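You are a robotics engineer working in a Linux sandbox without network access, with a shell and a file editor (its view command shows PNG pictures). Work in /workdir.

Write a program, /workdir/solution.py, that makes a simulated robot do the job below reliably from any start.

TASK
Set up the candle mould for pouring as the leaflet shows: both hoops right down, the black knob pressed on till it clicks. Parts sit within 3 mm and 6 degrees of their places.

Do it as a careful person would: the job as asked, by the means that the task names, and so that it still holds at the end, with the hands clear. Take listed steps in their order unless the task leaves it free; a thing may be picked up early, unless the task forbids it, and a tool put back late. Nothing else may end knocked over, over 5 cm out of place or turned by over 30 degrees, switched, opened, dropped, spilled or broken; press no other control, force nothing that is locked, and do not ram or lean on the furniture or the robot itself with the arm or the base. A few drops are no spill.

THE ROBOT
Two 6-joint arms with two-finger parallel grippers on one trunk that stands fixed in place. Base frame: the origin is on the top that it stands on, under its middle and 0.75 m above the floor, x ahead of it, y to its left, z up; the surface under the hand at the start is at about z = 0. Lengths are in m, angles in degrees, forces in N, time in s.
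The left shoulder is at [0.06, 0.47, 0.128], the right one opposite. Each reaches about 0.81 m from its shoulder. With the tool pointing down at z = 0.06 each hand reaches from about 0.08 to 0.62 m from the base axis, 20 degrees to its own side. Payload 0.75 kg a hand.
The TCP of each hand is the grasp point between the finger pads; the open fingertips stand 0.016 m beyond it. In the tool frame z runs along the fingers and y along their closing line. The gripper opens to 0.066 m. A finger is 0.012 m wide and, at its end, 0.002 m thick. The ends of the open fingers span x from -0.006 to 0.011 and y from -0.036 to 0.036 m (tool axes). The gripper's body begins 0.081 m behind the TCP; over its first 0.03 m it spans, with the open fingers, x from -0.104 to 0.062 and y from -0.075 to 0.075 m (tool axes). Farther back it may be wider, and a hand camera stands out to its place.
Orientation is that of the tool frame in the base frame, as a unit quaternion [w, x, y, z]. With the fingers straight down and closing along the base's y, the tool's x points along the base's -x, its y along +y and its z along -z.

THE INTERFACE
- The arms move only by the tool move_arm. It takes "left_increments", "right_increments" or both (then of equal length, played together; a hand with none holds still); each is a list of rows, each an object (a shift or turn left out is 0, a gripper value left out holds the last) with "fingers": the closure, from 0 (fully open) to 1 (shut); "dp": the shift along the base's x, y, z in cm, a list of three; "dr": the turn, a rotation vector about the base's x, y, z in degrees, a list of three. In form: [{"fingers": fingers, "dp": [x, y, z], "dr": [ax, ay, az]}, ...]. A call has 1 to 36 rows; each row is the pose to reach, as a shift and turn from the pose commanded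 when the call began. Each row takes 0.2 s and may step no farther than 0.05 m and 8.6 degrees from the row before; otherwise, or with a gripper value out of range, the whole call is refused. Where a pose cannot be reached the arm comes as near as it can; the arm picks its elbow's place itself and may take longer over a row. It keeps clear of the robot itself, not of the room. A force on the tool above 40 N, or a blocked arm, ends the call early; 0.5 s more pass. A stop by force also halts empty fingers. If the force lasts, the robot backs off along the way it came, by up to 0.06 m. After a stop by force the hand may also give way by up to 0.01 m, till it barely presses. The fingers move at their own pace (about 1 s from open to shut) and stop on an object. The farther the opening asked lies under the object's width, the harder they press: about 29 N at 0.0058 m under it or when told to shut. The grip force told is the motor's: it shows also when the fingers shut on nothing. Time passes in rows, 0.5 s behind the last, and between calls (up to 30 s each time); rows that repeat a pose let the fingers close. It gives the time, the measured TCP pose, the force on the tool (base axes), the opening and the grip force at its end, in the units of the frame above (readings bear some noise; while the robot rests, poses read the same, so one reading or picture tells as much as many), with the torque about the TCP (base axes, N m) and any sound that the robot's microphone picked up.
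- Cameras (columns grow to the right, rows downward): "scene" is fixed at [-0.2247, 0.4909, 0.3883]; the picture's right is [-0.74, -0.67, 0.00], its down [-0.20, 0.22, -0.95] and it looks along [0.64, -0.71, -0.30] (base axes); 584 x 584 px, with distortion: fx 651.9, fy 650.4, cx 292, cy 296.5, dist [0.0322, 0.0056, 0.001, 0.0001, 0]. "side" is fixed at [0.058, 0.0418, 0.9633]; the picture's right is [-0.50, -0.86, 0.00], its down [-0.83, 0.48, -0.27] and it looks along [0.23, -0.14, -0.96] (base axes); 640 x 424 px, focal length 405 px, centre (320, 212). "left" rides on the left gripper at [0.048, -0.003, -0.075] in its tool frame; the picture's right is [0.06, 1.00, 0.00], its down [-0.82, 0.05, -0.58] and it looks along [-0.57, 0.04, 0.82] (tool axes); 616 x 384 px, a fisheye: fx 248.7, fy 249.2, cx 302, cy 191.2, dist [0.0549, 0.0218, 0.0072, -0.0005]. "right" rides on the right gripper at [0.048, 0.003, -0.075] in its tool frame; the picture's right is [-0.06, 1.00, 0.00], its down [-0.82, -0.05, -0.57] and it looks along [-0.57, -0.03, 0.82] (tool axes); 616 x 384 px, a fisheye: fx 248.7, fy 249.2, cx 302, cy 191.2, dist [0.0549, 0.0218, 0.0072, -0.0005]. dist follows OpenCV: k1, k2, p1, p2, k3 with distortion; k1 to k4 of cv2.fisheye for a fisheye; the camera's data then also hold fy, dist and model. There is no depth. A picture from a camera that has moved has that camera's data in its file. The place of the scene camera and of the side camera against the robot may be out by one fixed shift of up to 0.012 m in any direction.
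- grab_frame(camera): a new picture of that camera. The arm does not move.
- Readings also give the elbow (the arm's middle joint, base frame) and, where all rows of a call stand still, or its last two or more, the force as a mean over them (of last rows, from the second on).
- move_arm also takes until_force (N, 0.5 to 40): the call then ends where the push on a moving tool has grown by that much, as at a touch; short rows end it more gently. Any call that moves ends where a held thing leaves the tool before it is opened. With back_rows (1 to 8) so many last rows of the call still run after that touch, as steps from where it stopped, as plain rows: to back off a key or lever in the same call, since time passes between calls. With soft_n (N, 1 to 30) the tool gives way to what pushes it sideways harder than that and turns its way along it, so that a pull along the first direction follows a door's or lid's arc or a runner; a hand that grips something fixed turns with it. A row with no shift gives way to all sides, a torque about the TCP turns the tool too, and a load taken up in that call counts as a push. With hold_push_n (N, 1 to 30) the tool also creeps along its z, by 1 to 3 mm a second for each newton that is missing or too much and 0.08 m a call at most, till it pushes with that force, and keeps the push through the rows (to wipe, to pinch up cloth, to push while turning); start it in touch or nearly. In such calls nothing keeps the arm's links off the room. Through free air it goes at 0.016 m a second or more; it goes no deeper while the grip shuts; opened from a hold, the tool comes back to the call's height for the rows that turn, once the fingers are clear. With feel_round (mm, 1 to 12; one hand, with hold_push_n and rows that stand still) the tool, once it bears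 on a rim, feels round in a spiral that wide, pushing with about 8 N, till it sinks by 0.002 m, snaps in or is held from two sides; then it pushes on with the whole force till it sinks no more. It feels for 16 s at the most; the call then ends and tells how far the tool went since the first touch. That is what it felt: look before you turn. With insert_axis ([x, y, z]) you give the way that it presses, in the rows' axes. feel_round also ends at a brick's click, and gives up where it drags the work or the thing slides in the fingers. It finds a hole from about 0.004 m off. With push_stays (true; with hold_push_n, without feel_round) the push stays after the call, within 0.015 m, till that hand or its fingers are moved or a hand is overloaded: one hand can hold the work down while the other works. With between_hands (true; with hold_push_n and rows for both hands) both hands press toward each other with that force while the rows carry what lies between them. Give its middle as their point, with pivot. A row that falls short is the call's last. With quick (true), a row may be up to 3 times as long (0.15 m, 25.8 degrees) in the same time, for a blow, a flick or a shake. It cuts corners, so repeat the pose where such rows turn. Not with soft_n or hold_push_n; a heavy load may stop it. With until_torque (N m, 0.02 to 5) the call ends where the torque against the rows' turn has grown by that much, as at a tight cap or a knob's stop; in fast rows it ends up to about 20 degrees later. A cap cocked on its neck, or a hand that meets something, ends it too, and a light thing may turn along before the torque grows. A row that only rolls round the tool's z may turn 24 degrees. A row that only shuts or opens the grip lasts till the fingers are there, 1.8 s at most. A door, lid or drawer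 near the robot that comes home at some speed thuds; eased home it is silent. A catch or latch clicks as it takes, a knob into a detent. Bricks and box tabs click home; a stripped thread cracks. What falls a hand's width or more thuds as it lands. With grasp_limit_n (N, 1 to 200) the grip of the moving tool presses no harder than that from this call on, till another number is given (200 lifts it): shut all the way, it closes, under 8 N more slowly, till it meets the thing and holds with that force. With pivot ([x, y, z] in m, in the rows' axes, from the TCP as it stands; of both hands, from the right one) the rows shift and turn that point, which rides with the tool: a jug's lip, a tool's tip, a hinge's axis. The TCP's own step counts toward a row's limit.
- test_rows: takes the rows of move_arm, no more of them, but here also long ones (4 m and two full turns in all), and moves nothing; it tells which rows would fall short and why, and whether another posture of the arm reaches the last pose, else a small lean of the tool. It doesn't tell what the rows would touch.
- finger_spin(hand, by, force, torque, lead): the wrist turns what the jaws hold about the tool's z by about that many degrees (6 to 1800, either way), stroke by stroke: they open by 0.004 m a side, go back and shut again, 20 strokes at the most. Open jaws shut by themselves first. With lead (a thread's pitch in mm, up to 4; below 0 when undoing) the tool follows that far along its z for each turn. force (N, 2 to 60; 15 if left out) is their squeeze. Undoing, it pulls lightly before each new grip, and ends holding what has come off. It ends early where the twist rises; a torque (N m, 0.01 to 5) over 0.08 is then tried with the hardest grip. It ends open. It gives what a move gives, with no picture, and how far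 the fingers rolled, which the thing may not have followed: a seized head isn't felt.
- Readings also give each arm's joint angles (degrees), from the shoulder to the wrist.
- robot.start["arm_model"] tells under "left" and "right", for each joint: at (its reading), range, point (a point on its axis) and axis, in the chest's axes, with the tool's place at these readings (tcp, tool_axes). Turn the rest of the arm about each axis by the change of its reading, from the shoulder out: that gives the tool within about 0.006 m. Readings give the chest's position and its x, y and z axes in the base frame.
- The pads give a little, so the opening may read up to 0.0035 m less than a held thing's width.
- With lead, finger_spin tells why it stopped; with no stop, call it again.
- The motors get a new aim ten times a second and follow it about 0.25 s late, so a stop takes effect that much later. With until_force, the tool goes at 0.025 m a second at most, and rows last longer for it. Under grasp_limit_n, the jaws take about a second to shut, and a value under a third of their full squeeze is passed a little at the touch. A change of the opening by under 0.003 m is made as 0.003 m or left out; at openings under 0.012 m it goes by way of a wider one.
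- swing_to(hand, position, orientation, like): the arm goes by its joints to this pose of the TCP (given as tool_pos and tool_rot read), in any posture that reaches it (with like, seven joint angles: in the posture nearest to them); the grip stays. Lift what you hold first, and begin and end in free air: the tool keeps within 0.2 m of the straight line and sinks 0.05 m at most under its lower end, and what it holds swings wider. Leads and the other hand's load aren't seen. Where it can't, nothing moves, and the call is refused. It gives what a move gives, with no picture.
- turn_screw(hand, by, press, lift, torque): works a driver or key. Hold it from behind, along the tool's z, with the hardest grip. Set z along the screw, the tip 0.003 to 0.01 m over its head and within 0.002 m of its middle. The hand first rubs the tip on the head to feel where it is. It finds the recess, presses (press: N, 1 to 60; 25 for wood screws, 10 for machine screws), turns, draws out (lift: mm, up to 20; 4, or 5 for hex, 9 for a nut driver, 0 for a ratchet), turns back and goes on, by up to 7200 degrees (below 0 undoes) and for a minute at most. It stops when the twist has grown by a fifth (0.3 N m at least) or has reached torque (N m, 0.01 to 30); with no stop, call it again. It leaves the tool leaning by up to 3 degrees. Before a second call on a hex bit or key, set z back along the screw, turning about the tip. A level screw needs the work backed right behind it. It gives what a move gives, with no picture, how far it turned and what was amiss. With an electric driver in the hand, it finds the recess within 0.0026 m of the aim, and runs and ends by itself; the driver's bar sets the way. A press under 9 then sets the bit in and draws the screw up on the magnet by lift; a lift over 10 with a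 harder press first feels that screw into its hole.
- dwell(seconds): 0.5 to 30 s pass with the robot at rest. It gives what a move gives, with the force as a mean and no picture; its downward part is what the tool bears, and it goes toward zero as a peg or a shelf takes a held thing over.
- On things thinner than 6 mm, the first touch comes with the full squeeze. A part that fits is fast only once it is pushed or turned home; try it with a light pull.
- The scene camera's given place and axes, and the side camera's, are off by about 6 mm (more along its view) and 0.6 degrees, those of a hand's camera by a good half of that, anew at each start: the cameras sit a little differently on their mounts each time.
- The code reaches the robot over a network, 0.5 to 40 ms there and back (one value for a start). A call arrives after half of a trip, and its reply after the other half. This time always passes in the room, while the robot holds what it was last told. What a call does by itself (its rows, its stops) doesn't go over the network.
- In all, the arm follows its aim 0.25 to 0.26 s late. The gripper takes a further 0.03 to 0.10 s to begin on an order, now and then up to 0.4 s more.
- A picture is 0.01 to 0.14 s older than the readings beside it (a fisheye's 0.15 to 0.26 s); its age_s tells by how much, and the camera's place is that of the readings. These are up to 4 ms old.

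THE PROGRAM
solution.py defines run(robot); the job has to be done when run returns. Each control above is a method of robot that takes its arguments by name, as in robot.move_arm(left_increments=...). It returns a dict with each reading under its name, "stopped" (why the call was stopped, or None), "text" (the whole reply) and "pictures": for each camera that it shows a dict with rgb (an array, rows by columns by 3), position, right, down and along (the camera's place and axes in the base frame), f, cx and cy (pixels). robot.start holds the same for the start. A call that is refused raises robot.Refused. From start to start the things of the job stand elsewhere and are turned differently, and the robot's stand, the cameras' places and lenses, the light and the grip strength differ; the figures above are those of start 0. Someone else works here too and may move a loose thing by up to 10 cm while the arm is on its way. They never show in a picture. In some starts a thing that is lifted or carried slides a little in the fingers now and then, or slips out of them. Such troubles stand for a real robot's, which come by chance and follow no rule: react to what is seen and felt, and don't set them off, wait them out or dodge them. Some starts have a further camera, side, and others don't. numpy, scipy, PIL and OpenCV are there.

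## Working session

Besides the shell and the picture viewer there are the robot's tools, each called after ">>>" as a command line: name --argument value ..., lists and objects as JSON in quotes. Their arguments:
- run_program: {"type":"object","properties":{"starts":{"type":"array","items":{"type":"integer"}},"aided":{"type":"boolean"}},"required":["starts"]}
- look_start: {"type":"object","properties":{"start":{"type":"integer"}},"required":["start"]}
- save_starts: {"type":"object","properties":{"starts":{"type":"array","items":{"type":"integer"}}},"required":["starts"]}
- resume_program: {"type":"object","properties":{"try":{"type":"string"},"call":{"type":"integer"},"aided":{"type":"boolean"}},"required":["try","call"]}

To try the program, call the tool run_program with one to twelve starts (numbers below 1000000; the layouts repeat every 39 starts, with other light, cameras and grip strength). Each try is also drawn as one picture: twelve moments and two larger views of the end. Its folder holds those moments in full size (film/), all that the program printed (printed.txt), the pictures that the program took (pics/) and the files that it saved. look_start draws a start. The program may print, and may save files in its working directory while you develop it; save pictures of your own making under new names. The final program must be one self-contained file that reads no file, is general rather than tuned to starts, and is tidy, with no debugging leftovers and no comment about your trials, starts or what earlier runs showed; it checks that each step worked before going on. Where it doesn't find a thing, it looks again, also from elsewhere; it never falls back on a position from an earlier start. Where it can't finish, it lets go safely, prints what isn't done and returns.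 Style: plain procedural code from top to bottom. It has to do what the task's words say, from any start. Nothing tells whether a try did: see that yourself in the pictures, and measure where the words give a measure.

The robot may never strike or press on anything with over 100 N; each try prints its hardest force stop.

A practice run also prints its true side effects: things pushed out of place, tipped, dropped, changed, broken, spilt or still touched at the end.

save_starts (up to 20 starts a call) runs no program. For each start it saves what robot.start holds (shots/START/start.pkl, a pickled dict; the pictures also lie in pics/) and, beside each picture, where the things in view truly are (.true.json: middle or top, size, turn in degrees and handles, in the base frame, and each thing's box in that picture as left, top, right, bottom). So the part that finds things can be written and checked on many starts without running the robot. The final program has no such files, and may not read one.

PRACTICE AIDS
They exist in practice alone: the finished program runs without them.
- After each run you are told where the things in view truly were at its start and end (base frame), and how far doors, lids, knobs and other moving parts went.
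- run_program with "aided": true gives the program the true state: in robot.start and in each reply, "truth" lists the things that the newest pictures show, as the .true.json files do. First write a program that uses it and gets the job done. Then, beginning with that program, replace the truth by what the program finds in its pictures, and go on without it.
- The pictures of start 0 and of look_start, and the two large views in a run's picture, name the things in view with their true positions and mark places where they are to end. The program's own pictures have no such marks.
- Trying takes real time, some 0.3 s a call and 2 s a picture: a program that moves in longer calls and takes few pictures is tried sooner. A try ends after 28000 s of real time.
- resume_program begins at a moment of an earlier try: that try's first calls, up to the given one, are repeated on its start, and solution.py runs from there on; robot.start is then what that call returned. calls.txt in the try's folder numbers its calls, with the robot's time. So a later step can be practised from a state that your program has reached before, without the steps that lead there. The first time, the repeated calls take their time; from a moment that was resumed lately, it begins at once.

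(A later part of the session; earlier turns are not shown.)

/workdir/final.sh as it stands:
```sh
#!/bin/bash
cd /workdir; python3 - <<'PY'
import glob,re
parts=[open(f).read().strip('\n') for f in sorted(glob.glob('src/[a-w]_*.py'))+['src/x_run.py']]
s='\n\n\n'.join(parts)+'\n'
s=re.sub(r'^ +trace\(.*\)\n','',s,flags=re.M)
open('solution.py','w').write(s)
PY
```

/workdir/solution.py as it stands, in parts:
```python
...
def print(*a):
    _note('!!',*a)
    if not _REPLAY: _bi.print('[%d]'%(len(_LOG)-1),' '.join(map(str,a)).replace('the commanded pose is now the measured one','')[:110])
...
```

```bash
cd /workdir; cat src/f_do.py src/x_run.py
```

```text
# ---------------------------------------------------------------- handling

def closure(opening):
    return float(np.clip(1 - opening / FULL_OPENING, 0, 1))


def set_fingers(robot, hand, opening):
    arm = ARM[hand]
    return send(robot, hand, [arm["q"] - sag(arm["q"]) + arm["bias"]] * (4 if opening else 7), closure(opening))


def retire(robot, hand):
    """Take a hand out to its side by a clear way."""
    home = robot_pose(hand, *PARK[hand])
    if norm(tool_of(hand)["p"] - home["p"]) > 0.03:
        go(robot, hand, route(hand, home, ARM[hand]["opening"]))


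def travel(robot, hand, goal, opening=None):
    """Take a hand to a pose by a clear way, with the other arm out of it."""
    retire(robot, "left" if hand == "right" else "right")
    poses = route(hand, goal, max(opening or 0, ARM[hand]["opening"]))
    go(robot, hand, poses, None if opening is None else closure(opening))


def settle(robot, hand, goal, point, tolerance, tries=5):
    """Nudge the tool until its point lies, sideways, within tolerance of where the goal pose has it."""
    for _ in range(tries):
        miss = world(goal, point) - world(tool_of(hand), point)
        if norm(miss[:2]) < tolerance and abs(miss[2]) < 1.5 * MM:
            break
        go(robot, hand, [goal], step=0.004)
    trace("settle", _, world(goal, point) - world(tool_of(hand), point))


def view(robot, hand, point, back, height, swing=0.0):
    travel(robot, hand, viewpoint(hand, point, back, height, swing), FULL_OPENING)
    return look(robot, hand)


def held_part(hand):
    return carried(tool_of(hand), ARM[hand]["holds"])


def foot_height(hand):
    return held_part(hand)["p"][2] / MM


def gripping(hand, held):
    return max(1.2 * MM, held["width"] - 7 * MM) < ARM[hand]["opening"] < held["width"] + 4.5 * MM


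def centred(held):
    """A held part as the shut fingers have it: midway between the pads, and flat against them."""
    axis, pinch = held["R"][:, 2], world(held, held["pinch"])
    level = turn(np.cross(axis, axis * [1, 0, 1]))
    return dict(held, R=level @ held["R"], p=pinch * [1, 0, 1] + level @ (held["p"] - pinch))


def check_held(robot, hand):
    """Measure how the part sits in the fingers; it may have slid or swung."""
    cam, held = look(robot, hand), ARM[hand]["holds"]
    if not gripping(hand, held):
        raise RuntimeError("it is no longer in the fingers")
    ARM[hand]["holds"] = relative(cam["tool"], fit_held(cam, held))
    trace("held", cam, carried(cam["tool"], ARM[hand]["holds"]), held)
    if norm(rotvec(ARM[hand]["holds"]["R"] @ held["R"].T)) > 8 * DEG:
        raise RuntimeError("it has swung in the fingers")
    return cam


def fit_held(cam, held):
    """Fit a held part to a picture.  It stays as it sat unless it has clearly moved between the pads."""
    tool = cam["tool"]
    part, others, pad = carried(tool, held), surroundings(cam, held["name"]), world(tool, PAD)
    turns = lattice([0], span(12, 1.0), [0]) * DEG @ tool["R"].T
    shifts = lattice(span(7.2, 1.2), span(0.8, 0.8), span(10, 2.0)) * MM @ tool["R"].T
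    cov = spread([1.5, 3, 2], [2, 0.7, 2], tool["R"], tool["R"])
    same, moved = refine([cam], part, others, cov, FINE, local(part, pad)), []
    for swing in [0] if held["kind"] == "half" else span(40, 20) * DEG:
        guess = turned(part, turn(swing * tool["R"][:, 1]), pad)
        guess = best_shift([cam], guess, others, pad, turns, shifts)
        moved.append(refine([cam], guess, others, cov, FINE, local(guess, pad)))
    best = max(moved, key=lambda part: part["support"] * part["fit"])
    return best if clearly_better(best, same) else same


def check_base(cam):
    """The base has a little play in its brackets: note where it is now."""
    cov = spread([0.01, 0.01, 0.3], [0.4, 0.4, 0.01])
    SCENE["base"] = refine([cam], SCENE["base"], [SCENE["board"]] + things(cam), cov, FINE)


def lose(name, why):
    LAST_SEEN[name] = middle(PARTS.pop(name)) * [1, 1, 0]
    raise RuntimeError(why)


def check_loose(cam, name):
    """Note where a loose part is now, or give it up as lost if it isn't about where it was."""
    part = fit_loose([cam], PARTS[name], name)
    trace("fit", cam, part, PARTS[name])
    if part["fit"] < (0.22 if stands(part) else 0.13):
        lose(name, "it isn't where it was")
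    PARTS[name] = part


def in_sight(hand, tool, point):
    cam = dict(ARM[hand]["lens"], **carried(tool, ARM[hand]["mount"]))
    return in_view(cam, project(cam, point + 0.015 * np.vstack([np.eye(3), -np.eye(3)]))).all()


def search(robot, name):
    """Look for a part: first round where it was last seen, then all over the board."""
    cams, near = [], LAST_SEEN.pop(name, None)
    if near is not None:
        hand = min(HANDS, key=lambda h: norm(near - ARM[h]["errors"][6:9]) + 0.1 * (h == "left"))
        for back, swing in ((0.06, 0), (0.0, 50 * DEG), (0.0, -50 * DEG)):
            cams.append(view(robot, hand, near, back, 0.24, swing))
            if len(cams) > 1 and find(cams, name):
                return
    for hand in HANDS:
        for pose in SURVEY[hand]:
            if clearance(robot_pose(hand, *pose), FULL_OPENING, obstacles()) > 0.015:
                travel(robot, hand, robot_pose(hand, *pose), FULL_OPENING)
                cams.append(look(robot, hand))
    if not find(cams, name):
        raise LookupError("it is nowhere to be seen")


def grasp(robot, name):
    """Shut the fingers of the better hand on a part, checking its place on the way.  Gives that hand."""
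    _, hand, held = take_plan(name, PARTS[name], obstacles(name), HANDS, DETOUR[KINDS[name]])
    trace("take", name, _, hand, held)
    if hand is None:
        lose(name, "neither hand can get at it")
    if in_sight(hand, hover(PARTS[name], held), PARTS[name]["p"]):
        travel(robot, hand, hover(PARTS[name], held), held["opening"])
        check_loose(look(robot, hand), name)
    else:
        check_loose(view(robot, hand, PARTS[name]["p"], 0.05, 0.2), name)
        travel(robot, hand, hover(PARTS[name], held), held["opening"])
    go(robot, hand, [hover(PARTS[name], held), tool_for(PARTS[name], held)], step=0.012)
    check_loose(look(robot, hand), name)
    settle(robot, hand, tool_for(PARTS[name], held), PAD, 1.0 * MM, 3)
    set_fingers(robot, hand, 0)
    trace("shut", hand, ARM[hand]["opening"])
    if not gripping(hand, held):
        lose(name, "the fingers missed it")
    part = relative(tool_of(hand), PARTS.pop(name))
    ARM[hand]["holds"] = centred(dict(held, name=name, p=part["p"], R=part["R"]))
    return hand


def take(robot, name):
    hand = grasp(robot, name)
    go(robot, hand, [raised(tool_of(hand), 0.02)], step=0.012)


def let_go(robot, hand):
    part = held_part(hand)
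    set_fingers(robot, hand, part["opening"])
    PARTS[part["name"]], ARM[hand]["holds"] = part, None
    withdraw(robot, hand)


def withdraw(robot, hand):
    """Draw the empty hand back along its fingers until nothing is near them."""
    tool, opening, cloud, goal = tool_of(hand), ARM[hand]["opening"], obstacles(), None
    tight = min(0.008, 0.5 * clearance(tool, opening, cloud))
    for back in np.arange(0.02, 0.15, 0.01):
        pose = backed(tool, back)
        if joints_to(hand, pose) is None or (back > 0.05 and clearance(pose, opening, cloud) < tight):
            break
        goal = pose
        if clearance(pose, 0, cloud) > 0.016 and headroom(pose) > 0.03:
            break
    if goal:
        go(robot, hand, [goal], step=0.012)


def put_down(robot, hand, name):
    """Put the held part on the mat, where the right hand can take it well."""
    arm = ARM[hand]
    place = rest_plan(hand, name, arm["holds"])

    def over_place(height):
        return raised(tool_for(landing(place, arm["holds"]), arm["holds"]), height)

    travel(robot, hand, over_place(0.02))
    check_held(robot, hand)
    settle(robot, hand, over_place(0.005), arm["holds"]["p"], 2 * MM, 2)
    go(robot, hand, [over_place(-0.002)], step=0.004, free=False)
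    trace("foot", "put", held_part(hand))
    let_go(robot, hand)
    PARTS[name] = dict(place, name=name, p=np.r_[PARTS[name]["p"][:2], place["p"][2]])


def over_base(hand, z, yaw, aside=(0, 0)):
    """The tool's pose that stands the held part over the base: its foot z mm high, and aside (mm) off the axis."""
    p = SCENE["base"]["p"] * [1, 1, 0] + rz(yaw) @ np.r_[aside, z] * MM
    return tool_for(dict(p=p, R=rz(yaw)), ARM[hand]["holds"])


def dip(robot, hand, yaw, aside):
    """Dip the pin's spigot into its hole with the shoulder alone, so that no other joint jerks it aside."""
    arm, rim = ARM[hand], SEATS["pin"]["rim"]
    way = jacobian(chain(arm["q"] + arm["errors"][:6]), held_part(hand)["p"] - arm["errors"][6:9])[3:, 1]
    start = over_base(hand, rim, yaw, aside)
    settle(robot, hand, dict(start, p=start["p"] + 2.5 * MM * way / way[2]), arm["holds"]["p"], 0.45 * MM, 8)
    swing = (rim - 4 - foot_height(hand)) * MM / way[2]
    drive(robot, hand, [arm["q"] + [0, share * swing, 0, 0, 0, 0] for share in (0.4, 0.7, 1)], free=False)
    trace("foot", "dip", held_part(hand))
    return foot_height(hand) < rim - 1.7


def lower(robot, hand, name, yaw, aside):
    """Lower the held part by its stages.  False if it comes to rest too high."""
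    seat = SEATS[name]
    if name != "pin":
        settle(robot, hand, over_base(hand, seat["rim"] + 2.5, yaw, aside), ARM[hand]["holds"]["p"], 0.6 * MM)
    elif not dip(robot, hand, yaw, aside):
        return False
    for z in seat["stages"]:
        go(robot, hand, [over_base(hand, z, yaw, aside)], step=0.004, free=False)
        trace("foot", z, held_part(hand))
        if foot_height(hand) > max(z, seat["rest"]) + 3.4:
            return False
    return True


def clicked():
    return "snap" in SCENE["heard"] or "click" in SCENE["heard"]


def press_home(robot, hand, yaw):
    """Press the knob harder and harder until it clicks."""
    for z in (152, 148, 143, 137, 130):
        go(robot, hand, [over_base(hand, z, yaw)], step=0.003, free=False)
        trace("foot", z, held_part(hand))
        if clicked():
            break
    return clicked()


def leave_seated(robot, hand, name, yaw):
    """Let go of a seated part.  The pin leans as bar and knob are left, so they are first set over the axis."""
    if name in UNGUIDED:
        settle(robot, hand, over_base(hand, SEATS[name]["rest"] - 0.5, yaw), ARM[hand]["holds"]["p"], 0.7 * MM, 4)
    let_go(robot, hand)


def seat_part(robot, hand, name, yaw):
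    """Bring the held part over the mould, line it up by sight and lower it; lift it and try again if it sticks.

    A half comes in from its own side.  Later tries aim at points round the measured axis.
    """
    seat, side = SEATS[name], np.array([KINDS[name] == "half", 0.0])
    travel(robot, hand, over_base(hand, seat["clear"], yaw, 55 * side))
    check_base(check_held(robot, hand))
    if side.any() or seat["clear"] - seat["rim"] > 30:
        go(robot, hand, [over_base(hand, seat["clear"], yaw, 55 * side),
                         over_base(hand, seat["rim"] + 9, yaw, 8 * side)], step=0.01)
        check_base(check_held(robot, hand))
    for attempt in range(14):
        SCENE["heard"] = ""
        aside = 0.5 * side + 0.5 * np.sqrt(max(0, attempt - 1)) * rz(2.4 * attempt)[:2, 0]
        if lower(robot, hand, name, yaw, aside) and (name != "knob" or press_home(robot, hand, yaw)):
            leave_seated(robot, hand, name, yaw)
            return
        go(robot, hand, [over_base(hand, seat["rim"] + 7, yaw, 1.5 * side)], step=0.006, free=False)
        check_base(check_held(robot, hand))
    raise RuntimeError("it won't go down")


def yaw_for(part):
    """The yaw nearest to its own that a part may have on the mould."""
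    yaw = np.arctan2(part["R"][1, 0], part["R"][0, 0])
    allowed = np.array(SEATS[part["name"]].get("yaws", [yaw / DEG])) * DEG
    return allowed[np.abs(wrap(allowed - yaw)).argmin()]


def on_mould(part):
    return norm((part["p"] - SCENE["base"]["p"])[:2]) < 0.02


def fit_seated(cams, place):
    """Fit a part on the mould.  It is in its place unless it is clearly higher, aside or askew."""
    seat, others = SEATS[place["name"]], surroundings(None, place["name"])
    play = 12 if place["name"] in UNGUIDED else 0
    tilt, spin = dict(pin=(6, 0), half=(6, 30), bar=(0, 90), knob=(6, 0)).get(place["kind"], (21, 0))
    shifts = lattice(span(play, 1), span(play, 1), np.arange(-2, seat["rim"] - seat["rest"] + 6)) * MM
    turns = lattice(span(tilt, 3), span(tilt, 3), span(spin, 3)) * DEG
    guess = best_shift(cams, place, others, place["p"], np.zeros((1, 3)), shifts)
    guess = best_shift(cams, guess, others, guess["p"], turns, np.outer(span(4, 1), UP) * MM)
    cov = spread([2, 2, 4], [0.6 + play / 8, 0.6 + play / 8, 3])
    there, moved = (refine(cams, part, others, cov, FINE) for part in (place, guess))
    return moved if clearly_better(moved, there) else there


def judge(robot, name):
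    """Look at the mould from two sides and note where the part has come to rest.  True if that is its place."""
    rest = SEATS[name]["rest"]
    place = dict(PARTS[name], p=SCENE["base"]["p"] * [1, 1, 0] + rest * MM * UP, R=rz(yaw_for(PARTS[name])))
    cams = [view(robot, "right", place["p"], 0.09, 0.16 if rest < 100 else 0.21, swing * DEG) for swing in (-35, 35)]
    PARTS[name] = part = fit_seated(cams, place)
    trace("judge", cams[-1], part, place)
    if part["fit"] < 0.25:
        lose(name, "it isn't on the mould")
    error, aside = relative(place, part), 2 * MM if name in UNGUIDED else 3 * MM
    if norm(error["p"][:2]) > aside or abs(error["p"][2]) > 2.5 * MM or norm(rotvec(error["R"])) > 4.5 * DEG:
        return False
    PARTS[name] = place
    return name != "knob" or clicked()


def ease_down(robot, name):
    """Grip a part that sits too high or askew on the mould, straighten it and press it down.  True if it went."""
    hand = grasp(robot, name)
    yaw, rest = yaw_for(held_part(hand)), SEATS[name]["rest"]
    for z in (foot_height(hand) + 2, rest - 5):
        go(robot, hand, [over_base(hand, z, yaw)], step=0.004, free=False)
    trace("foot", "ease", held_part(hand))
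    down = press_home(robot, hand, yaw) if name == "knob" else foot_height(hand) < rest + 2.5
    leave_seated(robot, hand, name, yaw)
    return down


def recover(robot):
    """After a mishap: give up a part that has left the fingers, lift one that hasn't, and draw an empty hand back."""
    for hand, arm in ARM.items():
        if arm["holds"]:
            heed(robot.dwell(seconds=1.5))
            part = held_part(hand)
            at_mould = norm(part["p"][:2]) < 0.02
            if not gripping(hand, part):
                LAST_SEEN[part["name"]], arm["holds"] = middle(part) * [1, 1, 0], None
                if at_mould:
                    PARTS[part["name"]] = dict(part, p=part["p"] * UP, R=rz(yaw_for(part)))
            elif at_mould and lowest_point(part) < SEATS[part["name"]]["clear"] * MM - 0.005:
                rise = SEATS[part["name"]]["clear"] * MM - lowest_point(part)
                go(robot, hand, [raised(tool_of(hand), rise)], step=0.01, free=False)
        if not arm["holds"] and tool_of(hand)["p"][2] < 0.2:
            set_fingers(robot, hand, min(FULL_OPENING, arm["opening"] + 0.006))
            withdraw(robot, hand)


def install(robot, name):
    """Get one part into its place, whatever state it is in.  True once it is seen there, or felt there thrice."""
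    felt, troubled = 0, False
    for _ in range(24):
        trace("mark", name)
        try:
            if troubled:
                troubled = False
                recover(robot)
            hand = next((hand for hand in HANDS if ARM[hand]["holds"]), None)
            if hand:
                cost, yaw = seat_plan(hand, name, ARM[hand]["holds"], obstacles(name))
                if cost > DETOUR[KINDS[name]]:
                    put_down(robot, hand, name)
                else:
                    seat_part(robot, hand, name, yaw)
            elif name not in PARTS:
                search(robot, name)
            elif not on_mould(PARTS[name]):
                take(robot, name)
            elif judge(robot, name) or felt == 3:
                return True
            else:
                felt += ease_down(robot, name)
        except RuntimeError as trouble:
            print(f"{name}: {trouble}")
            troubled = True
    return False


def find_parts(robot, cams):
    """Find all the parts before a hand goes down among them.  One that doesn't show is sought again in its turn."""
    for name in reversed(KINDS):
        find(cams, name)
    for name in KINDS:
        if name not in PARTS:
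            try:
                search(robot, name)
            except (RuntimeError, LookupError) as trouble:
                print(f"{name}: {trouble}")


def stand_clear(robot):
    """Put down what is still held and take both hands away."""
    for attempt in range(4):
        try:
            if attempt:
                recover(robot)
            for hand in sorted(HANDS, key=lambda hand: not ARM[hand]["holds"]):
                if ARM[hand]["holds"]:
                    put_down(robot, hand, ARM[hand]["holds"]["name"])
                retire(robot, hand)
            return
        except RuntimeError as trouble:
            print(f"clearing up: {trouble}")


def run(robot):
    wake(robot)
    todo = list(KINDS)
    try:
        find_parts(robot, get_bearings(robot))
        while todo and install(robot, todo[0]):
            todo.pop(0)
    except Exception as trouble:
        print(f"{todo[0]}: {trouble}")
    stand_clear(robot)
    print("Not done: " + ", ".join(todo) if todo else "The mould is set up.")
```

```bash
cd /workdir; cat src/b_vision.py
```

```text
# ---------------------------------------------------------------- pictures

def project(cam, X):
    Y = local(cam, X)
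    r = np.hypot(Y[..., 0], Y[..., 1]) + 1e-12
    t = np.arctan2(r, Y[..., 2])
    t2, k = np.minimum(t, 1.5) ** 2, cam["dist"]
    scale = t * (1 + t2 * (k[0] + t2 * (k[1] + t2 * (k[2] + t2 * k[3])))) / r
    return Y[..., :2] * scale[..., None] * cam["focal"] + cam["centre"]


def rays_of(cam, uv):
    xy = (uv - cam["centre"]) / cam["focal"]
    d, k = norm(xy) + 1e-12, cam["dist"]
    t = d
    for _ in range(12):
        t2 = t * t
        t = 0.5 * t + 0.5 * d / (1 + t2 * (k[0] + t2 * (k[1] + t2 * (k[2] + t2 * k[3]))))
    return np.concatenate([xy * (np.sin(t) / d)[..., None], np.cos(t)[..., None]], -1) @ cam["R"].T


def in_view(cam, uv):
    return ((uv > 4) & (uv < cam["size"] - 5)).all(-1) & (norm(uv - cam["centre"]) < 295)


def sample(image, uv):
    flat = uv.reshape(-1, 2).astype(np.float32)
    grid = np.vstack([flat, np.zeros((1024 - len(flat) % 1024, 2), np.float32)]).reshape(-1, 1024, 2)
    out = cv2.remap(image, grid, None, cv2.INTER_LINEAR, borderMode=cv2.BORDER_REPLICATE)
    return out.reshape((-1,) + image.shape[2:])[:len(flat)].reshape(uv.shape[:-1] + image.shape[2:])


def blur(image, sigma):
    return cv2.GaussianBlur(image.astype(np.float32), (0, 0), sigma)


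def greenness(img):
    """1 on the mat and 0 elsewhere."""
    r, g, b = img.transpose(2, 0, 1)
    excess = np.minimum(g - r, 1.5 * (g - b)) / (g + 15)
    usual = np.median(excess[excess > 0.1]) if (excess > 0.1).sum() > 500 else 0.2
    return np.clip((excess / usual - 0.2) / 0.6, 0, 1).astype(np.float32)


def own_fingers(cam):
    return [carried(cam, finger) for finger in cam["fingers"]]


def select(edges, keep):
    return {key: value[keep] for key, value in edges.items()}


def seen_edges(cam, b, others, spacing=3.0):
    """The points of a body's edges that this camera sees, with the tones expected on both sides."""
    X, T = outline(b, cam["p"], spacing / cam["focal"][0])
    scene = [b] + others + own_fingers(cam)
    sight = world(b, X) - cam["p"]
    keep = np.flatnonzero(in_view(cam, project(cam, world(b, X))))
    distance = norm(sight[keep])
    keep = keep[cast(scene, cam["p"], sight[keep] / distance[:, None])[0] > distance - 0.3 * MM]
    X, T = X[keep], T[keep]
    uv = project(cam, world(b, X))
    along = project(cam, world(b, X + 1e-5 * T)) - uv
    across = along[:, ::-1] * [-1, 1] / (norm(along)[:, None] + 1e-12)
    tone = cast(scene, cam["p"], rays_of(cam, np.vstack([uv - across, uv + across])))[1].reshape(2, -1).T
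    to_green = (tone[:, 1] == "green").astype(float) - (tone[:, 0] == "green")
    return select(dict(X=X, uv=uv, across=across, tone=tone, to_green=to_green), (tone != "finger").all(1))


def colour_steps(cam, edges, reach):
    """The three strongest colour steps across each edge point: their offsets (px) and strengths."""
    s = np.arange(-reach - 1, reach + 1.01, 0.5)
    n = edges["across"]
    line = edges["uv"][:, None] + s[None, :, None] * n[:, None]
    profile = np.mean([sample(cam["img"], line + k * n[:, None, ::-1] * [1, -1]) for k in (-1, 0, 1)], 0)
    step = norm(profile[:, 2:] - profile[:, :-2])
    a, b, c = step[:, :-2], step[:, 1:-1], step[:, 2:]
    peak = np.where((b >= a) & (b > c), b, 0)
    i, k = np.arange(len(n))[:, None], np.argsort(-peak, axis=1)[:, :3]
    offset = s[2:-2][k] + 0.25 * (a - c)[i, k] / np.minimum((a - 2 * b + c)[i, k], -1e-6)
    return np.where(peak[i, k] > 0, offset, 99), peak[i, k] / (3 + 0.04 * profile.mean((1, 2))[:, None])


def green_steps(cam, edges, reach):
    """As colour_steps, but only steps onto the mat count, and only the expected way round."""
    s = np.arange(-reach - 2, reach + 2.01)
    profile = sample(cam["green"], edges["uv"][:, None] + s[None, :, None] * edges["across"][:, None])
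    step = (profile[:, 2:] - profile[:, :-2]) * edges["to_green"][:, None]
    a, b, c = step[:, :-2], step[:, 1:-1], step[:, 2:]
    peak = np.where((b >= a) & (b > c) & (b > 0.2), b, 0)
    k = np.argsort(-peak, axis=1)[:, :3]
    strength = np.take_along_axis(peak, k, 1)
    return np.where(strength > 0, s[2:-2][k], 99), 4 * strength


def match(moved, offset, strength, scale):
    """Pair each edge point with its likeliest step: the distance left and a weight."""
    left = moved[:, None] - offset
    weight = np.minimum(strength / 2, 1) ** 2 / (1 + (left / scale) ** 2) ** 2
    i, k = np.arange(len(left)), weight.argmax(1)
    return left[i, k], weight[i, k]


WIDE = [(green_steps, 40, 16)] * 2
COARSE = [(green_steps, 20, 8), (green_steps, 12, 4), (green_steps, 6, 2)]
NEAR = [(colour_steps, 8, 3)]
FINE = [(colour_steps, 4, 1.5), (colour_steps, 3, 0.8), (colour_steps, 2, 0.8)]


def spread(turns, shifts, turn_axes=np.eye(3), shift_axes=np.eye(3)):
    """A pose's covariance from its spread about (degrees) and along (mm) three axes."""
    axes = block_diag(turn_axes, shift_axes)
    return axes @ np.diag(np.r_[np.ones(3) * turns * DEG, np.ones(3) * shifts * MM] ** 2) @ axes.T


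def refine(cams, b, others, cov, stages, pivot=np.zeros(3), prior=None):
    """Fit a body's pose to the edges in the pictures; cov is the prior's, about the body's point pivot."""
    b, prior, info = dict(b), prior or b, np.linalg.inv(cov)
    for finder, reach, scale in stages:
        found = []
        for cam in cams:
            edges = seen_edges(cam, b, others)
            if finder is green_steps:
                edges = select(edges, edges["to_green"] != 0)
            if len(edges["uv"]):
                found.append((cam, edges, *finder(cam, edges, reach)))
        for _ in range(4):
            centre = world(b, pivot)
            H, weights = info.copy(), np.zeros(0)
            g = info @ np.r_[rotvec(b["R"] @ prior["R"].T), centre - world(prior, pivot)]
            for cam, edges, offset, strength in found:
                W = world(b, edges["X"])
                uv = project(cam, W)
                D = np.stack([((project(cam, W + 1e-5 * a) - uv) * edges["across"]).sum(1) for a in np.eye(3)], 1)
                J = 1e5 * np.c_[np.cross(W - centre, D), D] / max(scale, 1)
                left, weight = match(((uv - edges["uv"]) * edges["across"]).sum(1), offset, strength, scale)
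                H += J.T @ (J * weight[:, None])
                g += J.T @ (weight * left) / max(scale, 1)
                weights = np.r_[weights, weight]
            step = -np.linalg.solve(H, g)
            b["R"] = turn(step[:3]) @ b["R"]
            b["p"] = centre + step[3:] - b["R"] @ pivot
    return dict(b, cov=np.linalg.inv(H), support=weights.sum(), fit=weights.sum() / (len(weights) + 5))


def grain(cam):
    """At each pixel, the direction of the colour step (as a doubled angle), of length 1 where it is clear."""
    if "grain" not in cam:
        img = blur(cam["img"], 0.7)
        gy, gx = np.gradient(img, axis=(0, 1))
        field = np.dstack([(gx * gx - gy * gy).sum(2), 2 * (gx * gy).sum(2)])
        field /= (norm(field) + (2 + 0.02 * img.mean(2)) ** 2)[..., None]
        cam["grain"] = blur(field, 0.6)
    return cam["grain"]


def lattice(*axes):
    return np.stack(np.meshgrid(*axes, indexing="ij"), -1).reshape(-1, len(axes))


def span(reach, step):
    return np.arange(-int(reach / step), int(reach / step) + 1) * step


def best_shift(cams, b, others, pivot, turns, shifts):
    """The body, turned about a point and shifted in that one of these ways which lays it best on the edges."""
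    score = np.zeros((len(turns), len(shifts)))
    for cam in cams:
        edges = seen_edges(cam, b, others, 5.0)
        nx, ny = edges["across"].T
        for i, R in enumerate(turn(turns)):
            uv = project(cam, (world(b, edges["X"]) - pivot) @ R.T + pivot + shifts[:, None])
            score[i] += (sample(grain(cam), uv) * np.c_[nx * nx - ny * ny, 2 * nx * ny]).sum((1, 2))
    i, k = np.unravel_index(score.argmax(), score.shape)
    return turned(b, turn(turns[i]), pivot, shifts[k])


def finger_points(opening, count):
    """Points on both fingers' edges, and the edges' directions; the far ones show only when well open."""
    edges = FINGER_EDGES[:count] * MM
    X = np.vstack([A + np.outer(np.linspace(0.08, 0.92, int(norm(B - A) / (1.2 * MM))), B - A) for A, B in edges])
    T = np.vstack([np.tile(B - A, (int(norm(B - A) / (1.2 * MM)), 1)) for A, B in edges])
    X = X + [0, opening / 2, 0]
    return np.vstack([X, X * [1, -1, 1]]), np.vstack([T, T * [1, -1, 1]])


def fit_mount(cams, mount):
    """Where the camera truly sits on its hand, from the open fingers' edges: its offset and covariance."""
    def pixels(X, x):
        return project(dict(cams[0], R=turn(x[:3]) @ mount["R"], p=mount["p"] + x[3:]), X)

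    def edges_at(count, x):
        X, T = finger_points(np.mean([cam["opening"] for cam in cams]), count)
        along = pixels(X + 1e-4 * T, x) - pixels(X, x)
        return dict(X=X, uv=pixels(X, x), across=along[:, ::-1] * [-1, 1] / norm(along)[:, None])

    dark = blur(np.mean([np.log(cam["img"].max(2) + 10) for cam in cams], 0), 2.0)
    edges = edges_at(3, np.zeros(6))
    outward = edges["across"] * np.repeat([3, -3], len(edges["X"]) // 2)[:, None]
    steps = np.arange(-10, 10.1, 1.25) * MM
    shifts = np.stack(np.meshgrid(steps, steps, steps), -1).reshape(-1, 1, 3)
    uv = pixels(edges["X"] - shifts, np.zeros(6))
    contrast = np.clip(sample(dark, uv + outward) - sample(dark, uv - outward), -0.6, 0.6)
    x = np.r_[0, 0, 0, shifts[(contrast * in_view(cams[0], uv)).sum(1).argmax(), 0]]
    info = np.linalg.inv(spread(0.3, 4))
    for reach, scale in [(6, 2.5)] * 3 + [(4, 1.3)] * 3 + [(3, 0.8)] * 3:
        edges = edges_at(len(FINGER_EDGES), x)
        J = 1e6 * np.array([((pixels(edges["X"], x + 1e-6 * a) - edges["uv"]) * edges["across"]).sum(1)
                            for a in np.eye(6)]).T
        H, g = info.copy(), info @ x
        for cam in cams:
            left, weight = match(np.zeros(len(J)), *colour_steps(cam, edges, reach), scale)
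            weight = weight * in_view(cam, edges["uv"]) / len(cams)
            H += J.T @ (J * weight[:, None])
            g += J.T @ (weight * left)
        x = x - np.linalg.solve(H, g)
    return x, np.linalg.inv(H)


def best_turn(cam, b, pivot):
    """The body, turned about a point by up to 8 degrees so that its outline best matches the mat's."""
    edges = seen_edges(cam, b, [], 5.0)
    edges = select(edges, edges["to_green"] != 0)
    W = world(b, edges["X"])
    moves = np.stack([1e4 * (project(cam, W + 1e-4 * np.cross(a, W - pivot)) - edges["uv"]) for a in np.eye(3)])
    angles = np.arange(-8, 8.1, 0.8) * DEG
    turns = np.stack(np.meshgrid(angles, angles, angles), -1).reshape(-1, 3)
    uv = edges["uv"] + np.tensordot(turns, moves, 1)
    green, side = blur(cam["green"], 2.0), 3 * edges["across"] * edges["to_green"][:, None]
    return turned(b, turn(turns[(sample(green, uv + side) - sample(green, uv - side)).sum(1).argmax()]), pivot)


def plan_view(cam, image, grid, z):
    """The image as it falls on a level plane, and where that plane is in sight."""
    uv = project(cam, np.dstack([grid, np.full(grid.shape[:2], z)]))
    return sample(image, uv), in_view(cam, uv) & (sample(free_of_fingers(cam), uv) > 0.99)


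def free_of_fingers(cam):
    if "free" not in cam:
        height, width = cam["green"].shape
        uv = np.stack(np.meshgrid(np.arange(0.0, width, 4), np.arange(0.0, height, 4)), -1) + 1.5
        free = np.isinf(cast(own_fingers(cam), cam["p"], rays_of(cam, uv).reshape(-1, 3))[0])
        free = cv2.erode(free.reshape(uv.shape[:2]).astype(np.float32), np.ones((3, 3)))
        cam["free"] = cv2.resize(free, (width, height))
    return cam["free"]


def ground_grid(centre, half_x, half_y, step):
    xs, ys = np.arange(-half_x, half_x, step), np.arange(-half_y, half_y, step)
    return np.stack(np.meshgrid(centre[0] + xs, centre[1] + ys, indexing="ij"), -1)


def spot_base(cam):
    """The likeliest place of the base, a square that is not green with mat all round it, and its score."""
    grid = ground_grid(cam["p"], 0.35, 0.4, 4 * MM)
    green, seen = plan_view(cam, cam["green"], grid, 18 * MM)
    value = ((2 * green - 1) * seen).astype(np.float32)
    inner, gap, outer = (cv2.boxFilter(value, -1, (n, n), normalize=False) for n in (25, 31, 41))
    score = (outer - gap) / (41 ** 2 - 31 ** 2) - inner / 25 ** 2
    best = np.unravel_index(score.argmax(), score.shape)
    return grid[best], score[best]
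```

```bash
cd /workdir; cat src/c_arms.py; cat src/z_dev.py
```

```text
# ---------------------------------------------------------------- the arms

HANDS = ("left", "right")
SHOULDER = {"left": np.array([0.06, 0.47, 0.128]), "right": np.array([0.06, -0.47, 0.128])}
JOINT_SIGN = {"left": np.array([-1, 1, 1, -1, 1, -1]), "right": np.ones(6)}
UPPER_ARM, FOREARM, WRIST_TO_TCP = np.array([0.05955, 0, 0.3]), 0.3, 0.1997
WRIST_TO_TOOL = np.array([[0, 0, 1.0], [0, 1, 0], [-1, 0, 0]])
LOWEST, HIGHEST = np.array([-120, -95, 10, -165, 8, -168]) * DEG, np.array([120, 66, 172, 165, 122, 168]) * DEG
FULL_OPENING = 0.066

ARM = {hand: {} for hand in HANDS}
SCENE = {}
PARTS = {}
LAST_SEEN = {}


def chain(q):
    """The tool's pose seen from the shoulder, with each joint's axis and a point on it."""
    waist = rz(q[0])
    upper = waist @ ry(q[1])
    fore = upper @ ry(q[2] - np.pi / 2)
    rolled = fore @ rx(q[3])
    hand = rolled @ ry(q[4]) @ rx(q[5])
    elbow = upper @ UPPER_ARM
    wrist = elbow + FOREARM * fore[:, 0]
    return dict(p=wrist + WRIST_TO_TCP * hand[:, 0], R=hand @ WRIST_TO_TOOL,
                axes=np.array([UP, waist[:, 1], waist[:, 1], fore[:, 0], rolled[:, 1], hand[:, 0]]),
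                points=np.array([0 * UP, 0 * UP, elbow, wrist, wrist, wrist]))


def jacobian(links, point):
    """How the joints turn (first three rows) and shift a point that rides with the tool."""
    return np.c_[links["axes"], np.cross(links["axes"], point - links["points"])].T


def joints_for(p, R):
    """The joint angles for a tool pose seen from the shoulder; None where it is out of reach."""
    wrist = p - WRIST_TO_TCP * R[:, 2]
    d, upper = norm(wrist), norm(UPPER_ARM)
    if not 0.05 < d < upper + FOREARM:
        return None
    rise = np.arctan2(wrist[2], norm(wrist[:2])) + np.arccos((upper ** 2 + d * d - FOREARM ** 2) / (2 * upper * d))
    bend = np.arccos((upper ** 2 + FOREARM ** 2 - d * d) / (2 * upper * FOREARM))
    waist = np.arctan2(wrist[1], wrist[0])
    shoulder = np.pi / 2 - rise - np.arctan2(UPPER_ARM[0], UPPER_ARM[2])
    elbow = 1.5 * np.pi - shoulder - rise - bend
    M = (rz(waist) @ ry(shoulder + elbow - np.pi / 2)).T @ R @ WRIST_TO_TOOL.T
    return np.array([waist, shoulder, elbow, np.arctan2(M[1, 0], -M[2, 0]),
                     np.arccos(np.clip(M[0, 0], -1, 1)), np.arctan2(M[0, 1], M[0, 2])])


def upright(yaw, tilt=0.0):
    """Fingers down and the camera looking along yaw; tilt swings the fingers that way too."""
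    return rz(yaw) @ ry(-tilt) @ np.diag([-1.0, 1.0, -1.0])


def sag(q):
    """How far gravity draws each joint from its aim."""
    links = chain(q)
    elbow, wrist = links["points"][2:4]
    masses = [(elbow / 2, 0.8, 2), ((elbow + wrist) / 2, 0.75, 3), (wrist + 0.09 * links["R"][:, 2], 0.9, 6)]
    torque = sum(-9.81 * mass * jacobian(links, centre)[5] * (np.arange(6) < n) for centre, mass, n in masses)
    return 0.153 * DEG * torque


def heed(reply):
    """Take up a reply's readings; the joint angles are sharpened with the tool's pose."""
    for hand in HANDS:
        w, x, y, z = reply[hand + "_tool_rot"]
        p, R = reply[hand + "_tool_pos"] - SHOULDER[hand], Rotation.from_quat([x, y, z, w]).as_matrix()
        q = np.delete(reply[hand + "_joint angles"], 2) * DEG * JOINT_SIGN[hand]
        links = chain(q)
        weight = 1 / np.repeat([6e-4, 5e-5, 8e-4], [3, 3, 6])
        A = np.vstack([jacobian(links, links["p"]), np.eye(6)]) * weight[:, None]
        b = np.r_[rotvec(R @ links["R"].T), p - links["p"], np.zeros(6)] * weight
        ARM[hand].update(q=q + np.linalg.lstsq(A, b, rcond=None)[0], opening=reply[hand + "_opening"])
    SCENE["heard"] += reply["text"].partition("heard:")[2].split("\n")[0]
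    return reply


def wake(robot):
    """Set up each arm as the readings have it, before anything is known of the board."""
    PARTS.clear()
    LAST_SEEN.clear()
    SCENE.update(board=body(BOARD), base=body(BASE), heard="")
    heed(robot.start)
    for hand in HANDS:
        arm, picture, model = ARM[hand], robot.start["pictures"][hand], robot.start["arm_model"][hand]
        tool = dict(p=np.array(robot.start[hand + "_tool_pos"]), R=np.array(model["tool_axes"]).T)
        mount = relative(tool, dict(p=picture["position"], R=picture_axes(picture)))
        arm.update(mount=dict(p=mount["p"], R=turn(rotvec(mount["R"]))), holds=None, shots=[], lens=lens_of(picture),
                   errors=no_errors(hand), aim=chain(arm["q"] - 0.8 * sag(arm["q"])), bias=np.zeros(6),
                   friction=np.array([0.27, 0.2, 0.25, 0.08, 0.1, 0.33]) * DEG)


def lens_of(picture):
    return dict(focal=np.array([picture["f"], picture["fy"]]), centre=np.array([picture["cx"], picture["cy"]]),
                dist=picture["dist"], size=np.array(picture["rgb"].shape[1::-1]))


def picture_axes(picture):
    return np.array([picture["right"], picture["down"], picture["along"]], float).T


def no_errors(hand):
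    """An arm's errors are six joint offsets, its shoulder's place, and its camera's turn and shift on the mount."""
    return np.r_[np.zeros(6), SHOULDER[hand], np.zeros(6)]


def tool_at(errors, q):
    links = chain(q + errors[:6])
    return dict(p=links["p"] + errors[6:9], R=links["R"])


def tool_of(hand):
    return tool_at(ARM[hand]["errors"], ARM[hand]["q"])


def camera_at(arm, errors, q):
    mount = dict(p=arm["mount"]["p"] + errors[12:], R=turn(errors[9:12]) @ arm["mount"]["R"])
    return carried(tool_at(errors, q), mount)


def camera_jacobian(arm, q):
    errors = arm["errors"]
    links, J = chain(q + errors[:6]), np.zeros((6, 15))
    J[:, :6] = jacobian(links, camera_at(arm, errors, q)["p"] - errors[6:9])
    J[3:, 6:9] = np.eye(3)
    J[:, 9:] = np.kron(np.eye(2), links["R"])
    return J


def pose_camera(cam, errors):
    """Set the picture's pose, and that of the fingers in it, by the arm's errors."""
    cam.update(camera_at(ARM[cam["hand"]], errors, cam["q"]))
    cam["tool"] = tool_at(errors, cam["q"])
    cam["fingers"] = [relative(cam, f) for f in finger_bodies(cam["tool"], cam["opening"])]
    return cam


def photograph(robot, hand):
    arm, picture = ARM[hand], robot.grab_frame(camera=hand)["pictures"][hand]
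    img = blur(picture["rgb"], 0.6)
    cam = dict(lens_of(picture), hand=hand, q=arm["q"], opening=arm["opening"], img=img, green=greenness(img))
    return pose_camera(cam, arm["errors"])


def calibrate(arm):
    """Fit the arm's errors to its pictures of the board; those taken near its present pose count most."""
    here = chain(arm["shots"][-1]["q"])
    for _ in range(3):
        H = arm["prior_info"].copy()
        g = H @ (arm["prior"] - arm["errors"])
        for shot in arm["shots"]:
            there, cam = chain(shot["q"]), camera_at(arm, arm["errors"], shot["q"])
            far = min(3, norm(there["p"] - here["p"]) / 0.05 + norm(rotvec(there["R"] @ here["R"].T)))
            info = np.linalg.inv(shot["cov"] + spread(0.04, 0.2) * (1 + far) ** 2)
            miss = np.r_[rotvec(shot["R"] @ cam["R"].T), shot["p"] - cam["p"]]
            if len(arm["shots"]) > 3 and shot is not arm["shots"][-1]:
                info /= 1 + miss @ info @ miss / 25
            J = camera_jacobian(arm, shot["q"])
            H += J.T @ info @ J
            g += J.T @ info @ miss
        arm["errors"] = arm["errors"] + np.linalg.solve(H, g)
    arm["cov"] = np.linalg.inv(H)


def things(cam=None, without=None):
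    """The loose parts as last seen; a held one rides with the tool of the picture, if it is that hand's."""
    out = [part for name, part in PARTS.items() if name != without]
    for hand, arm in ARM.items():
        if arm["holds"] and arm["holds"]["name"] != without:
            out.append(carried(cam["tool"] if cam and cam["hand"] == hand else tool_of(hand), arm["holds"]))
    return out


def register(cam, guess=None):
    """Match the board in a picture and learn the arm's errors from it.  True if it matched."""
    arm = ARM[cam["hand"]]
    pose_camera(cam, arm["errors"])
    J = camera_jacobian(arm, cam["q"])
    cov = 9 * J @ arm["cov"] @ J.T + spread(0.3, 1.5)
    doubt = np.sqrt(np.trace(cov[:3, :3])) / DEG
    board = start = body(BOARD + BASE)
    if doubt > 6:
        start = best_turn(cam, board, cam["p"]) if guess is None else best_turn(cam, body(BOARD + BASE, guess), guess)
    stages = (COARSE if doubt > 2 else NEAR if doubt > 1 else []) + FINE
    found = refine([cam], start, things(cam), cov, stages, local(start, cam["p"]), start)
    if found["fit"] < 0.45 and doubt <= 2:
        doubt = 3
        found = refine([cam], board, things(cam), spread(doubt, 15), WIDE + COARSE + NEAR + FINE, cam["p"])
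    trace("register", cam, found, doubt)
    if found["fit"] < 0.45 or found["support"] < (120 if doubt > 2 else 30):
        return False
    arm["shots"].append(dict(relative(found, dict(p=cam["p"], R=cam["R"])), q=cam["q"], cov=found["cov"]))
    calibrate(arm)
    pose_camera(cam, arm["errors"])
    return True


def look(robot, hand):
    cam = photograph(robot, hand)
    register(cam)
    return cam


# ---------------------------------------------------------------- moving

def joints_to(hand, pose):
    """The joint readings at which the tool truly has this pose; None where it can't."""
    errors = ARM[hand]["errors"]
    q = joints_for(pose["p"] - errors[6:9], pose["R"])
    if q is None or q[2] < LOWEST[2]:
        return None
    q = wrap(q - errors[:6])
    return q if (q >= LOWEST).all() and (q <= HIGHEST).all() else None


def joint_path(hand, q0, q1, step):
    """Rows from one posture to another, the TCP on a straight line, gentle at both ends."""
    errors = ARM[hand]["errors"][:6]
    a, b = chain(q0 + errors), chain(q1 + errors)
    swing = max(np.abs(q1 - q0).max(), norm(rotvec(b["R"] @ a["R"].T)))
    n = int(np.ceil(1.3 * max(norm(b["p"] - a["p"]) / step, swing / (5 * DEG)) + 0.5))
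    path = []
    for t in np.arange(1, n + 1) / n:
        t = 0.5 * t + 0.25 * (1 - np.cos(np.pi * t))
        between = q0 + t * (q1 - q0) + errors
        q = joints_for(a["p"] + t * (b["p"] - a["p"]), chain(between)["R"])
        path.append((between if q is None else between + wrap(q - between)) - errors)
    return path


def send(robot, hand, aims, fingers=None):
    """Play joint aims as rows, with rows put in between where a step would be too long."""
    arm, poses = ARM[hand], []
    for q in aims:
        last, new = poses[-1] if poses else arm["aim"], chain(q)
        swing = rotvec(new["R"] @ last["R"].T)
        n = int(max(norm(new["p"] - last["p"]) / 0.048, norm(swing) / (8.3 * DEG))) + 1
        poses += [dict(p=last["p"] + t * (new["p"] - last["p"]), R=turn(t * swing) @ last["R"])
                  for t in np.arange(1, n + 1) / n]
    for i in range(0, len(poses), 36):
        rows = [dict(dp=(100 * (pose["p"] - arm["aim"]["p"])).tolist(),
                     dr=(rotvec(pose["R"] @ arm["aim"]["R"].T) / DEG).tolist()) for pose in poses[i:i + 36]]
        if fingers is not None:
            rows = [dict(row, fingers=float(fingers)) for row in rows]
        try:
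            reply = heed(robot.move_arm(**{hand + "_increments": rows}))
        except robot.Refused as refusal:
            raise RuntimeError(f"a move was refused: {refusal}") from refusal
        arm["aim"] = poses[i:i + 36][-1]
        if reply["stopped"]:
            arm["aim"] = chain(arm["q"] - sag(arm["q"]) + arm["bias"])
            break
    return reply


def drive(robot, hand, path, fingers=None, free=True):
    """Follow joint postures, leading each joint by its sag and friction.  Free moves tune that lead."""
    arm = ARM[hand]
    postures, aims = [arm["q"]] + path, []
    for i, q in enumerate(path):
        way = np.clip((q - postures[max(0, i - 3)]) / (0.15 * DEG), -1, 1)
        droop = sag(q)
        neutral = q - droop + arm["bias"]
        aims.append(neutral + way * (arm["friction"] + 0.4 * np.abs(droop)))
    reply = send(robot, hand, aims + [aims[-1], aims[-1], neutral], fingers)
    miss = path[-1] - arm["q"]
    if free and not reply["stopped"]:
        miss = np.clip(miss, -0.5 * DEG, 0.5 * DEG) * (np.abs(way) == 1)
        arm["bias"] += 0.12 * miss
        arm["friction"] = np.maximum(0, arm["friction"] + 0.08 * miss * way)
    trace("drive", hand, path[-1], arm["q"], way, reply)
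    if reply["stopped"]:
        raise RuntimeError(f"the {hand} arm was stopped: {reply['stopped']}")
    return reply


def go(robot, hand, poses, fingers=None, step=0.035, free=True):
    """Take the tool through true poses on straight lines."""
    path = [ARM[hand]["q"]]
    for pose in poses:
        q = joints_to(hand, pose)
        if q is None:
            raise RuntimeError(f"the {hand} hand can't reach {pose['p'].round(3)}")
        path += joint_path(hand, path[-1], q, step)
    return drive(robot, hand, path[1:], fingers, free)


def robot_pose(hand, x, y, z, yaw, tilt):
    """A tool pose given in the robot's own frame, with its angles in degrees."""
    return dict(p=np.array([x, y, z]) - SHOULDER[hand] + ARM[hand]["errors"][6:9], R=upright(yaw * DEG, tilt * DEG))


# ---------------------------------------------------------------- getting to know the board

SURVEY = {"right": [(0.30, -0.19, 0.26, 0, 0), (0.26, -0.13, 0.25, 15, -20), (0.38, -0.15, 0.27, -5, 14),
                    (0.38, -0.38, 0.25, 5, 14), (0.25, -0.33, 0.25, -10, -20), (0.33, -0.28, 0.25, 80, -10)],
          "left": [(0.31, 0.06, 0.25, -25, 0), (0.23, 0.04, 0.24, -10, -16), (0.25, 0.17, 0.24, 5, -20),
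                   (0.38, 0.12, 0.25, 10, 14), (0.33, 0.16, 0.24, -85, -5)]}
PARK = {"left": (0.30, 0.42, 0.25, -10, 0), "right": (0.30, -0.50, 0.25, 0, 0)}


def park(robot, hand):
    """Take a hand that is high over the board straight out to its side."""
    go(robot, hand, [robot_pose(hand, *PARK[hand])])


def survey(robot, hand, shift):
    cams = []
    for pose in (robot_pose(hand, *np.add(pose, shift)) for pose in SURVEY[hand]):
        if joints_to(hand, pose) is not None:
            go(robot, hand, [pose], fingers=0)
            cams.append(photograph(robot, hand))
    park(robot, hand)
    return cams


def learn_arm(hand, cams, base):
    """Calibrate an arm from its survey; base is the base's rough place in the robot's frame.  True if it worked."""
    arm = ARM[hand]
    mount, mount_cov = fit_mount(cams, arm["mount"])
    cov = np.diag(np.r_[np.array([3, 1.5, 1.5, 3, 2, 3]) * DEG, 0.02, 0.02, 0.003, np.zeros(6)] ** 2)
    cov[9:, 9:] = mount_cov + spread(0.05, 0.1)
    prior = np.r_[np.zeros(6), SHOULDER[hand] - np.r_[base, 0], mount]
    arm.update(prior=prior, prior_info=np.linalg.inv(cov), errors=prior, cov=cov, shots=[])
    spots = [spot_base(pose_camera(cam, prior)) for cam in cams]
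    waiting = sorted(range(len(cams)), key=lambda i: -spots[i][1])
    for _ in range(2):
        for i in list(waiting):
            guess = np.r_[spots[i][0], 0] if not arm["shots"] and spots[i][1] > 1 else None
            if register(cams[i], guess):
                waiting.remove(i)
    for cam in cams:
        pose_camera(cam, arm["errors"])
    return len(arm["shots"]) > 2


def get_bearings(robot):
    """Photograph the board with both hands and calibrate both arms on it.  If that fails, look from elsewhere."""
    park(robot, "left")
    for shift in ((0, 0, 0, 0, 0), (0.03, 0, 0.01, 15, 6), (0.02, 0, 0, -15, 10)):
        right, left = survey(robot, "right", shift), survey(robot, "left", shift)
        base = max((spot_base(cam) for cam in right), key=lambda spot: spot[1])[0]
        if learn_arm("right", right, base):
            if learn_arm("left", left, (SHOULDER["right"] - ARM["right"]["errors"][6:9])[:2]):
                return right + left
        for hand in HANDS:
            ARM[hand]["errors"] = no_errors(hand)
    raise LookupError("the board is nowhere to be seen")


# ======== development harness (not part of the final program)
import pickle as _pk, os as _os, time as _time, copy as _copy, builtins as _bi
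_LOG=[]; _HOOK=[]; _OUT=[]
_REPLAY=_os.environ.get('REPLAY')
def _note(*a):
    t=' '.join(str(x) for x in a); _OUT.append(t)
    if _REPLAY: _bi.print(t)
def print(*a):
    _note('!!',*a)
    if not _REPLAY: _bi.print('[%d]'%(len(_LOG)-1),' '.join(map(str,a)).replace('the commanded pose is now the measured one','')[:110])
def trace(tag,*a):
    for h in _HOOK: h(tag,*a)
class _Rec:
    def __init__(s,robot): s._r=robot; s.start=robot.start; s.Refused=robot.Refused; _LOG.append(('start',{},robot.start))
    def __getattr__(s,n):
        f=getattr(s._r,n)
        def call(**k):
            r=f(**k); _LOG.append((n,k,r))
            ex=[l for l in r['text'].split('\n') if not l.startswith(('t:','left_','right_','chest','left joints','right joints'))]
            if n!='grab_frame' and (ex or r['stopped']): _note('  call',len(_LOG)-1,ex)
            return r
        return call
_run=run
def run(robot):
    t0=_time.process_time()
    try: _run(_Rec(robot))
    except Exception:
        import traceback; _note(traceback.format_exc()); print(traceback.format_exc().strip().split('\n')[-1])
    finally:
        _note('cpu %.0f s, calls %d, pictures %d'%(_time.process_time()-t0,len(_LOG)-1,_npic()))
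        if not _REPLAY: _pk.dump(_LOG,open('log.pkl','wb')); open('notes.txt','w').write('\n'.join(_OUT)+'\n')
def _say(tag,*a):
    f=lambda v,k=1e3: '('+' '.join('%.1f'%(x*k) for x in v)+')'
    if tag=='settle': _note('  settle',a[0],f(a[1]))
    if tag=='register' and (a[1]['fit']<0.45 or a[2]<6 and norm(relative(a[1],a[0])['p']-a[0]['p'])>0.003): _note('  register pic%d %.2f/%.0f'%(_npic(),a[1]['fit'],a[1]['support']),f(relative(a[1],a[0])['p']-a[0]['p']))
    if tag in('fit','judge'): _note('  %s pic%d %s %.2f/%.0f'%(tag,_npic(),a[1].get('name'),a[1]['fit'],a[1]['support']),f(a[1]['p']),'moved',f(a[1]['p']-a[2]['p']),f(rotvec(a[1]['R']@a[2]['R'].T),1/DEG))
    if tag=='held':
        h=relative(a[0]['tool'],a[1]); _note('  held pic%d %s %.2f/%.0f'%(_npic(),a[1]['name'],a[1]['fit'],a[1]['support']),'at',f(a[1]['p']),'change',f(h['p']-a[2]['p']),f(rotvec(h['R']@a[2]['R'].T),1/DEG))
    if tag=='base' and norm(a[1]['p']-SCENE['base']['p'])>0.0007: _note('  base %.2f/%.0f'%(a[1]['fit'],a[1]['support']),f(a[1]['p']))
    if tag=='take': _note('  take',a[0],'%.2f'%a[1],a[2],a[3] and 'tilt %.0f open %.0f pinch %s'%(tilt_of(a[3])/DEG,a[3]['opening']*1e3,f(a[3]['pinch'])),f(PARTS[a[0]]['p']))
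    if tag=='shut': _note('  shut %.1f'%(a[1]*1e3))
    if tag=='foot': _note('  foot',a[0],f(a[1]['p']),_LOG[-1][2]['left_contact_force' if ARM['left']['holds'] else 'right_contact_force'])
    if tag=='mark':
        _note('== %s (call %d, pic %d)'%(a[0],len(_LOG)-1,_npic()))
        if not _REPLAY: _pk.dump((ARM,SCENE,PARTS,LAST_SEEN),open('mark_%d.pkl'%(len(_LOG)-1),'wb'))
def _npic(): return sum(n=='grab_frame' for n,k,r in _LOG)
def _resume(robot,path):
    a,s,p,l=_pk.load(open('/workdir/runs/'+path,'rb')); ARM.update(a); SCENE.update(s); PARTS.update(p); LAST_SEEN.update(l)
_HOOK.append(_say)
```

```bash
cd /workdir; ./final.sh; python3 -m py_compile solution.py && echo compiled; grep -n "trace(" solution.py; wc -l solution.py; awk 'length>120' solution.py | wc -l
cat > dev/unused.py <<'E'
import ast,sys,re,builtins
s=open('/workdir/solution.py').read(); t=ast.parse(s)
names=set()
for n in t.body:
    if isinstance(n,ast.FunctionDef): names.add(n.name)
    elif isinstance(n,ast.Assign):
        for x in n.targets:
            for y in ast.walk(x):
                if isinstance(y,ast.Name): names.add(y.id)
    elif isinstance(n,(ast.Import,ast.ImportFrom)):
        for a in n.names: names.add(a.asname or a.name)
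loads={n.id for n in ast.walk(t) if isinstance(n,ast.Name) and isinstance(n.ctx,ast.Load)}
print('unused globals',names-loads)
for f in t.body:
    if isinstance(f,ast.FunctionDef):
        st={n.id for n in ast.walk(f) if isinstance(n,ast.Name) and isinstance(n.ctx,ast.Store)}|{a.arg for n in ast.walk(f) if isinstance(n,ast.arguments) for a in n.args}|{n.name for n in ast.walk(f) if isinstance(n,(ast.FunctionDef,ast.ExceptHandler)) and n is not f and n.name}
        ld={n.id for n in ast.walk(f) if isinstance(n,ast.Name) and isinstance(n.ctx,ast.Load)}
        if st-ld-{'_'}: print(f.name,'unused',st-ld-{'_'})
        und=ld-st-names-set(dir(builtins))
        if und: print(f.name,'UNDEFINED',und)
        sh=(st&names)
        if sh: print(f.name,'shadows',sh)
E
python3 dev/unused.py
```

```text
compiled
707:    doubt = np.sqrt(np.trace(cov[:3, :3])) / DEG
1776 solution.py
0
unused globals {'run', 'standing'}
lattice UNDEFINED {'axes'}
candidates shadows {'view'}
fit_fallen shadows {'dip'}
```

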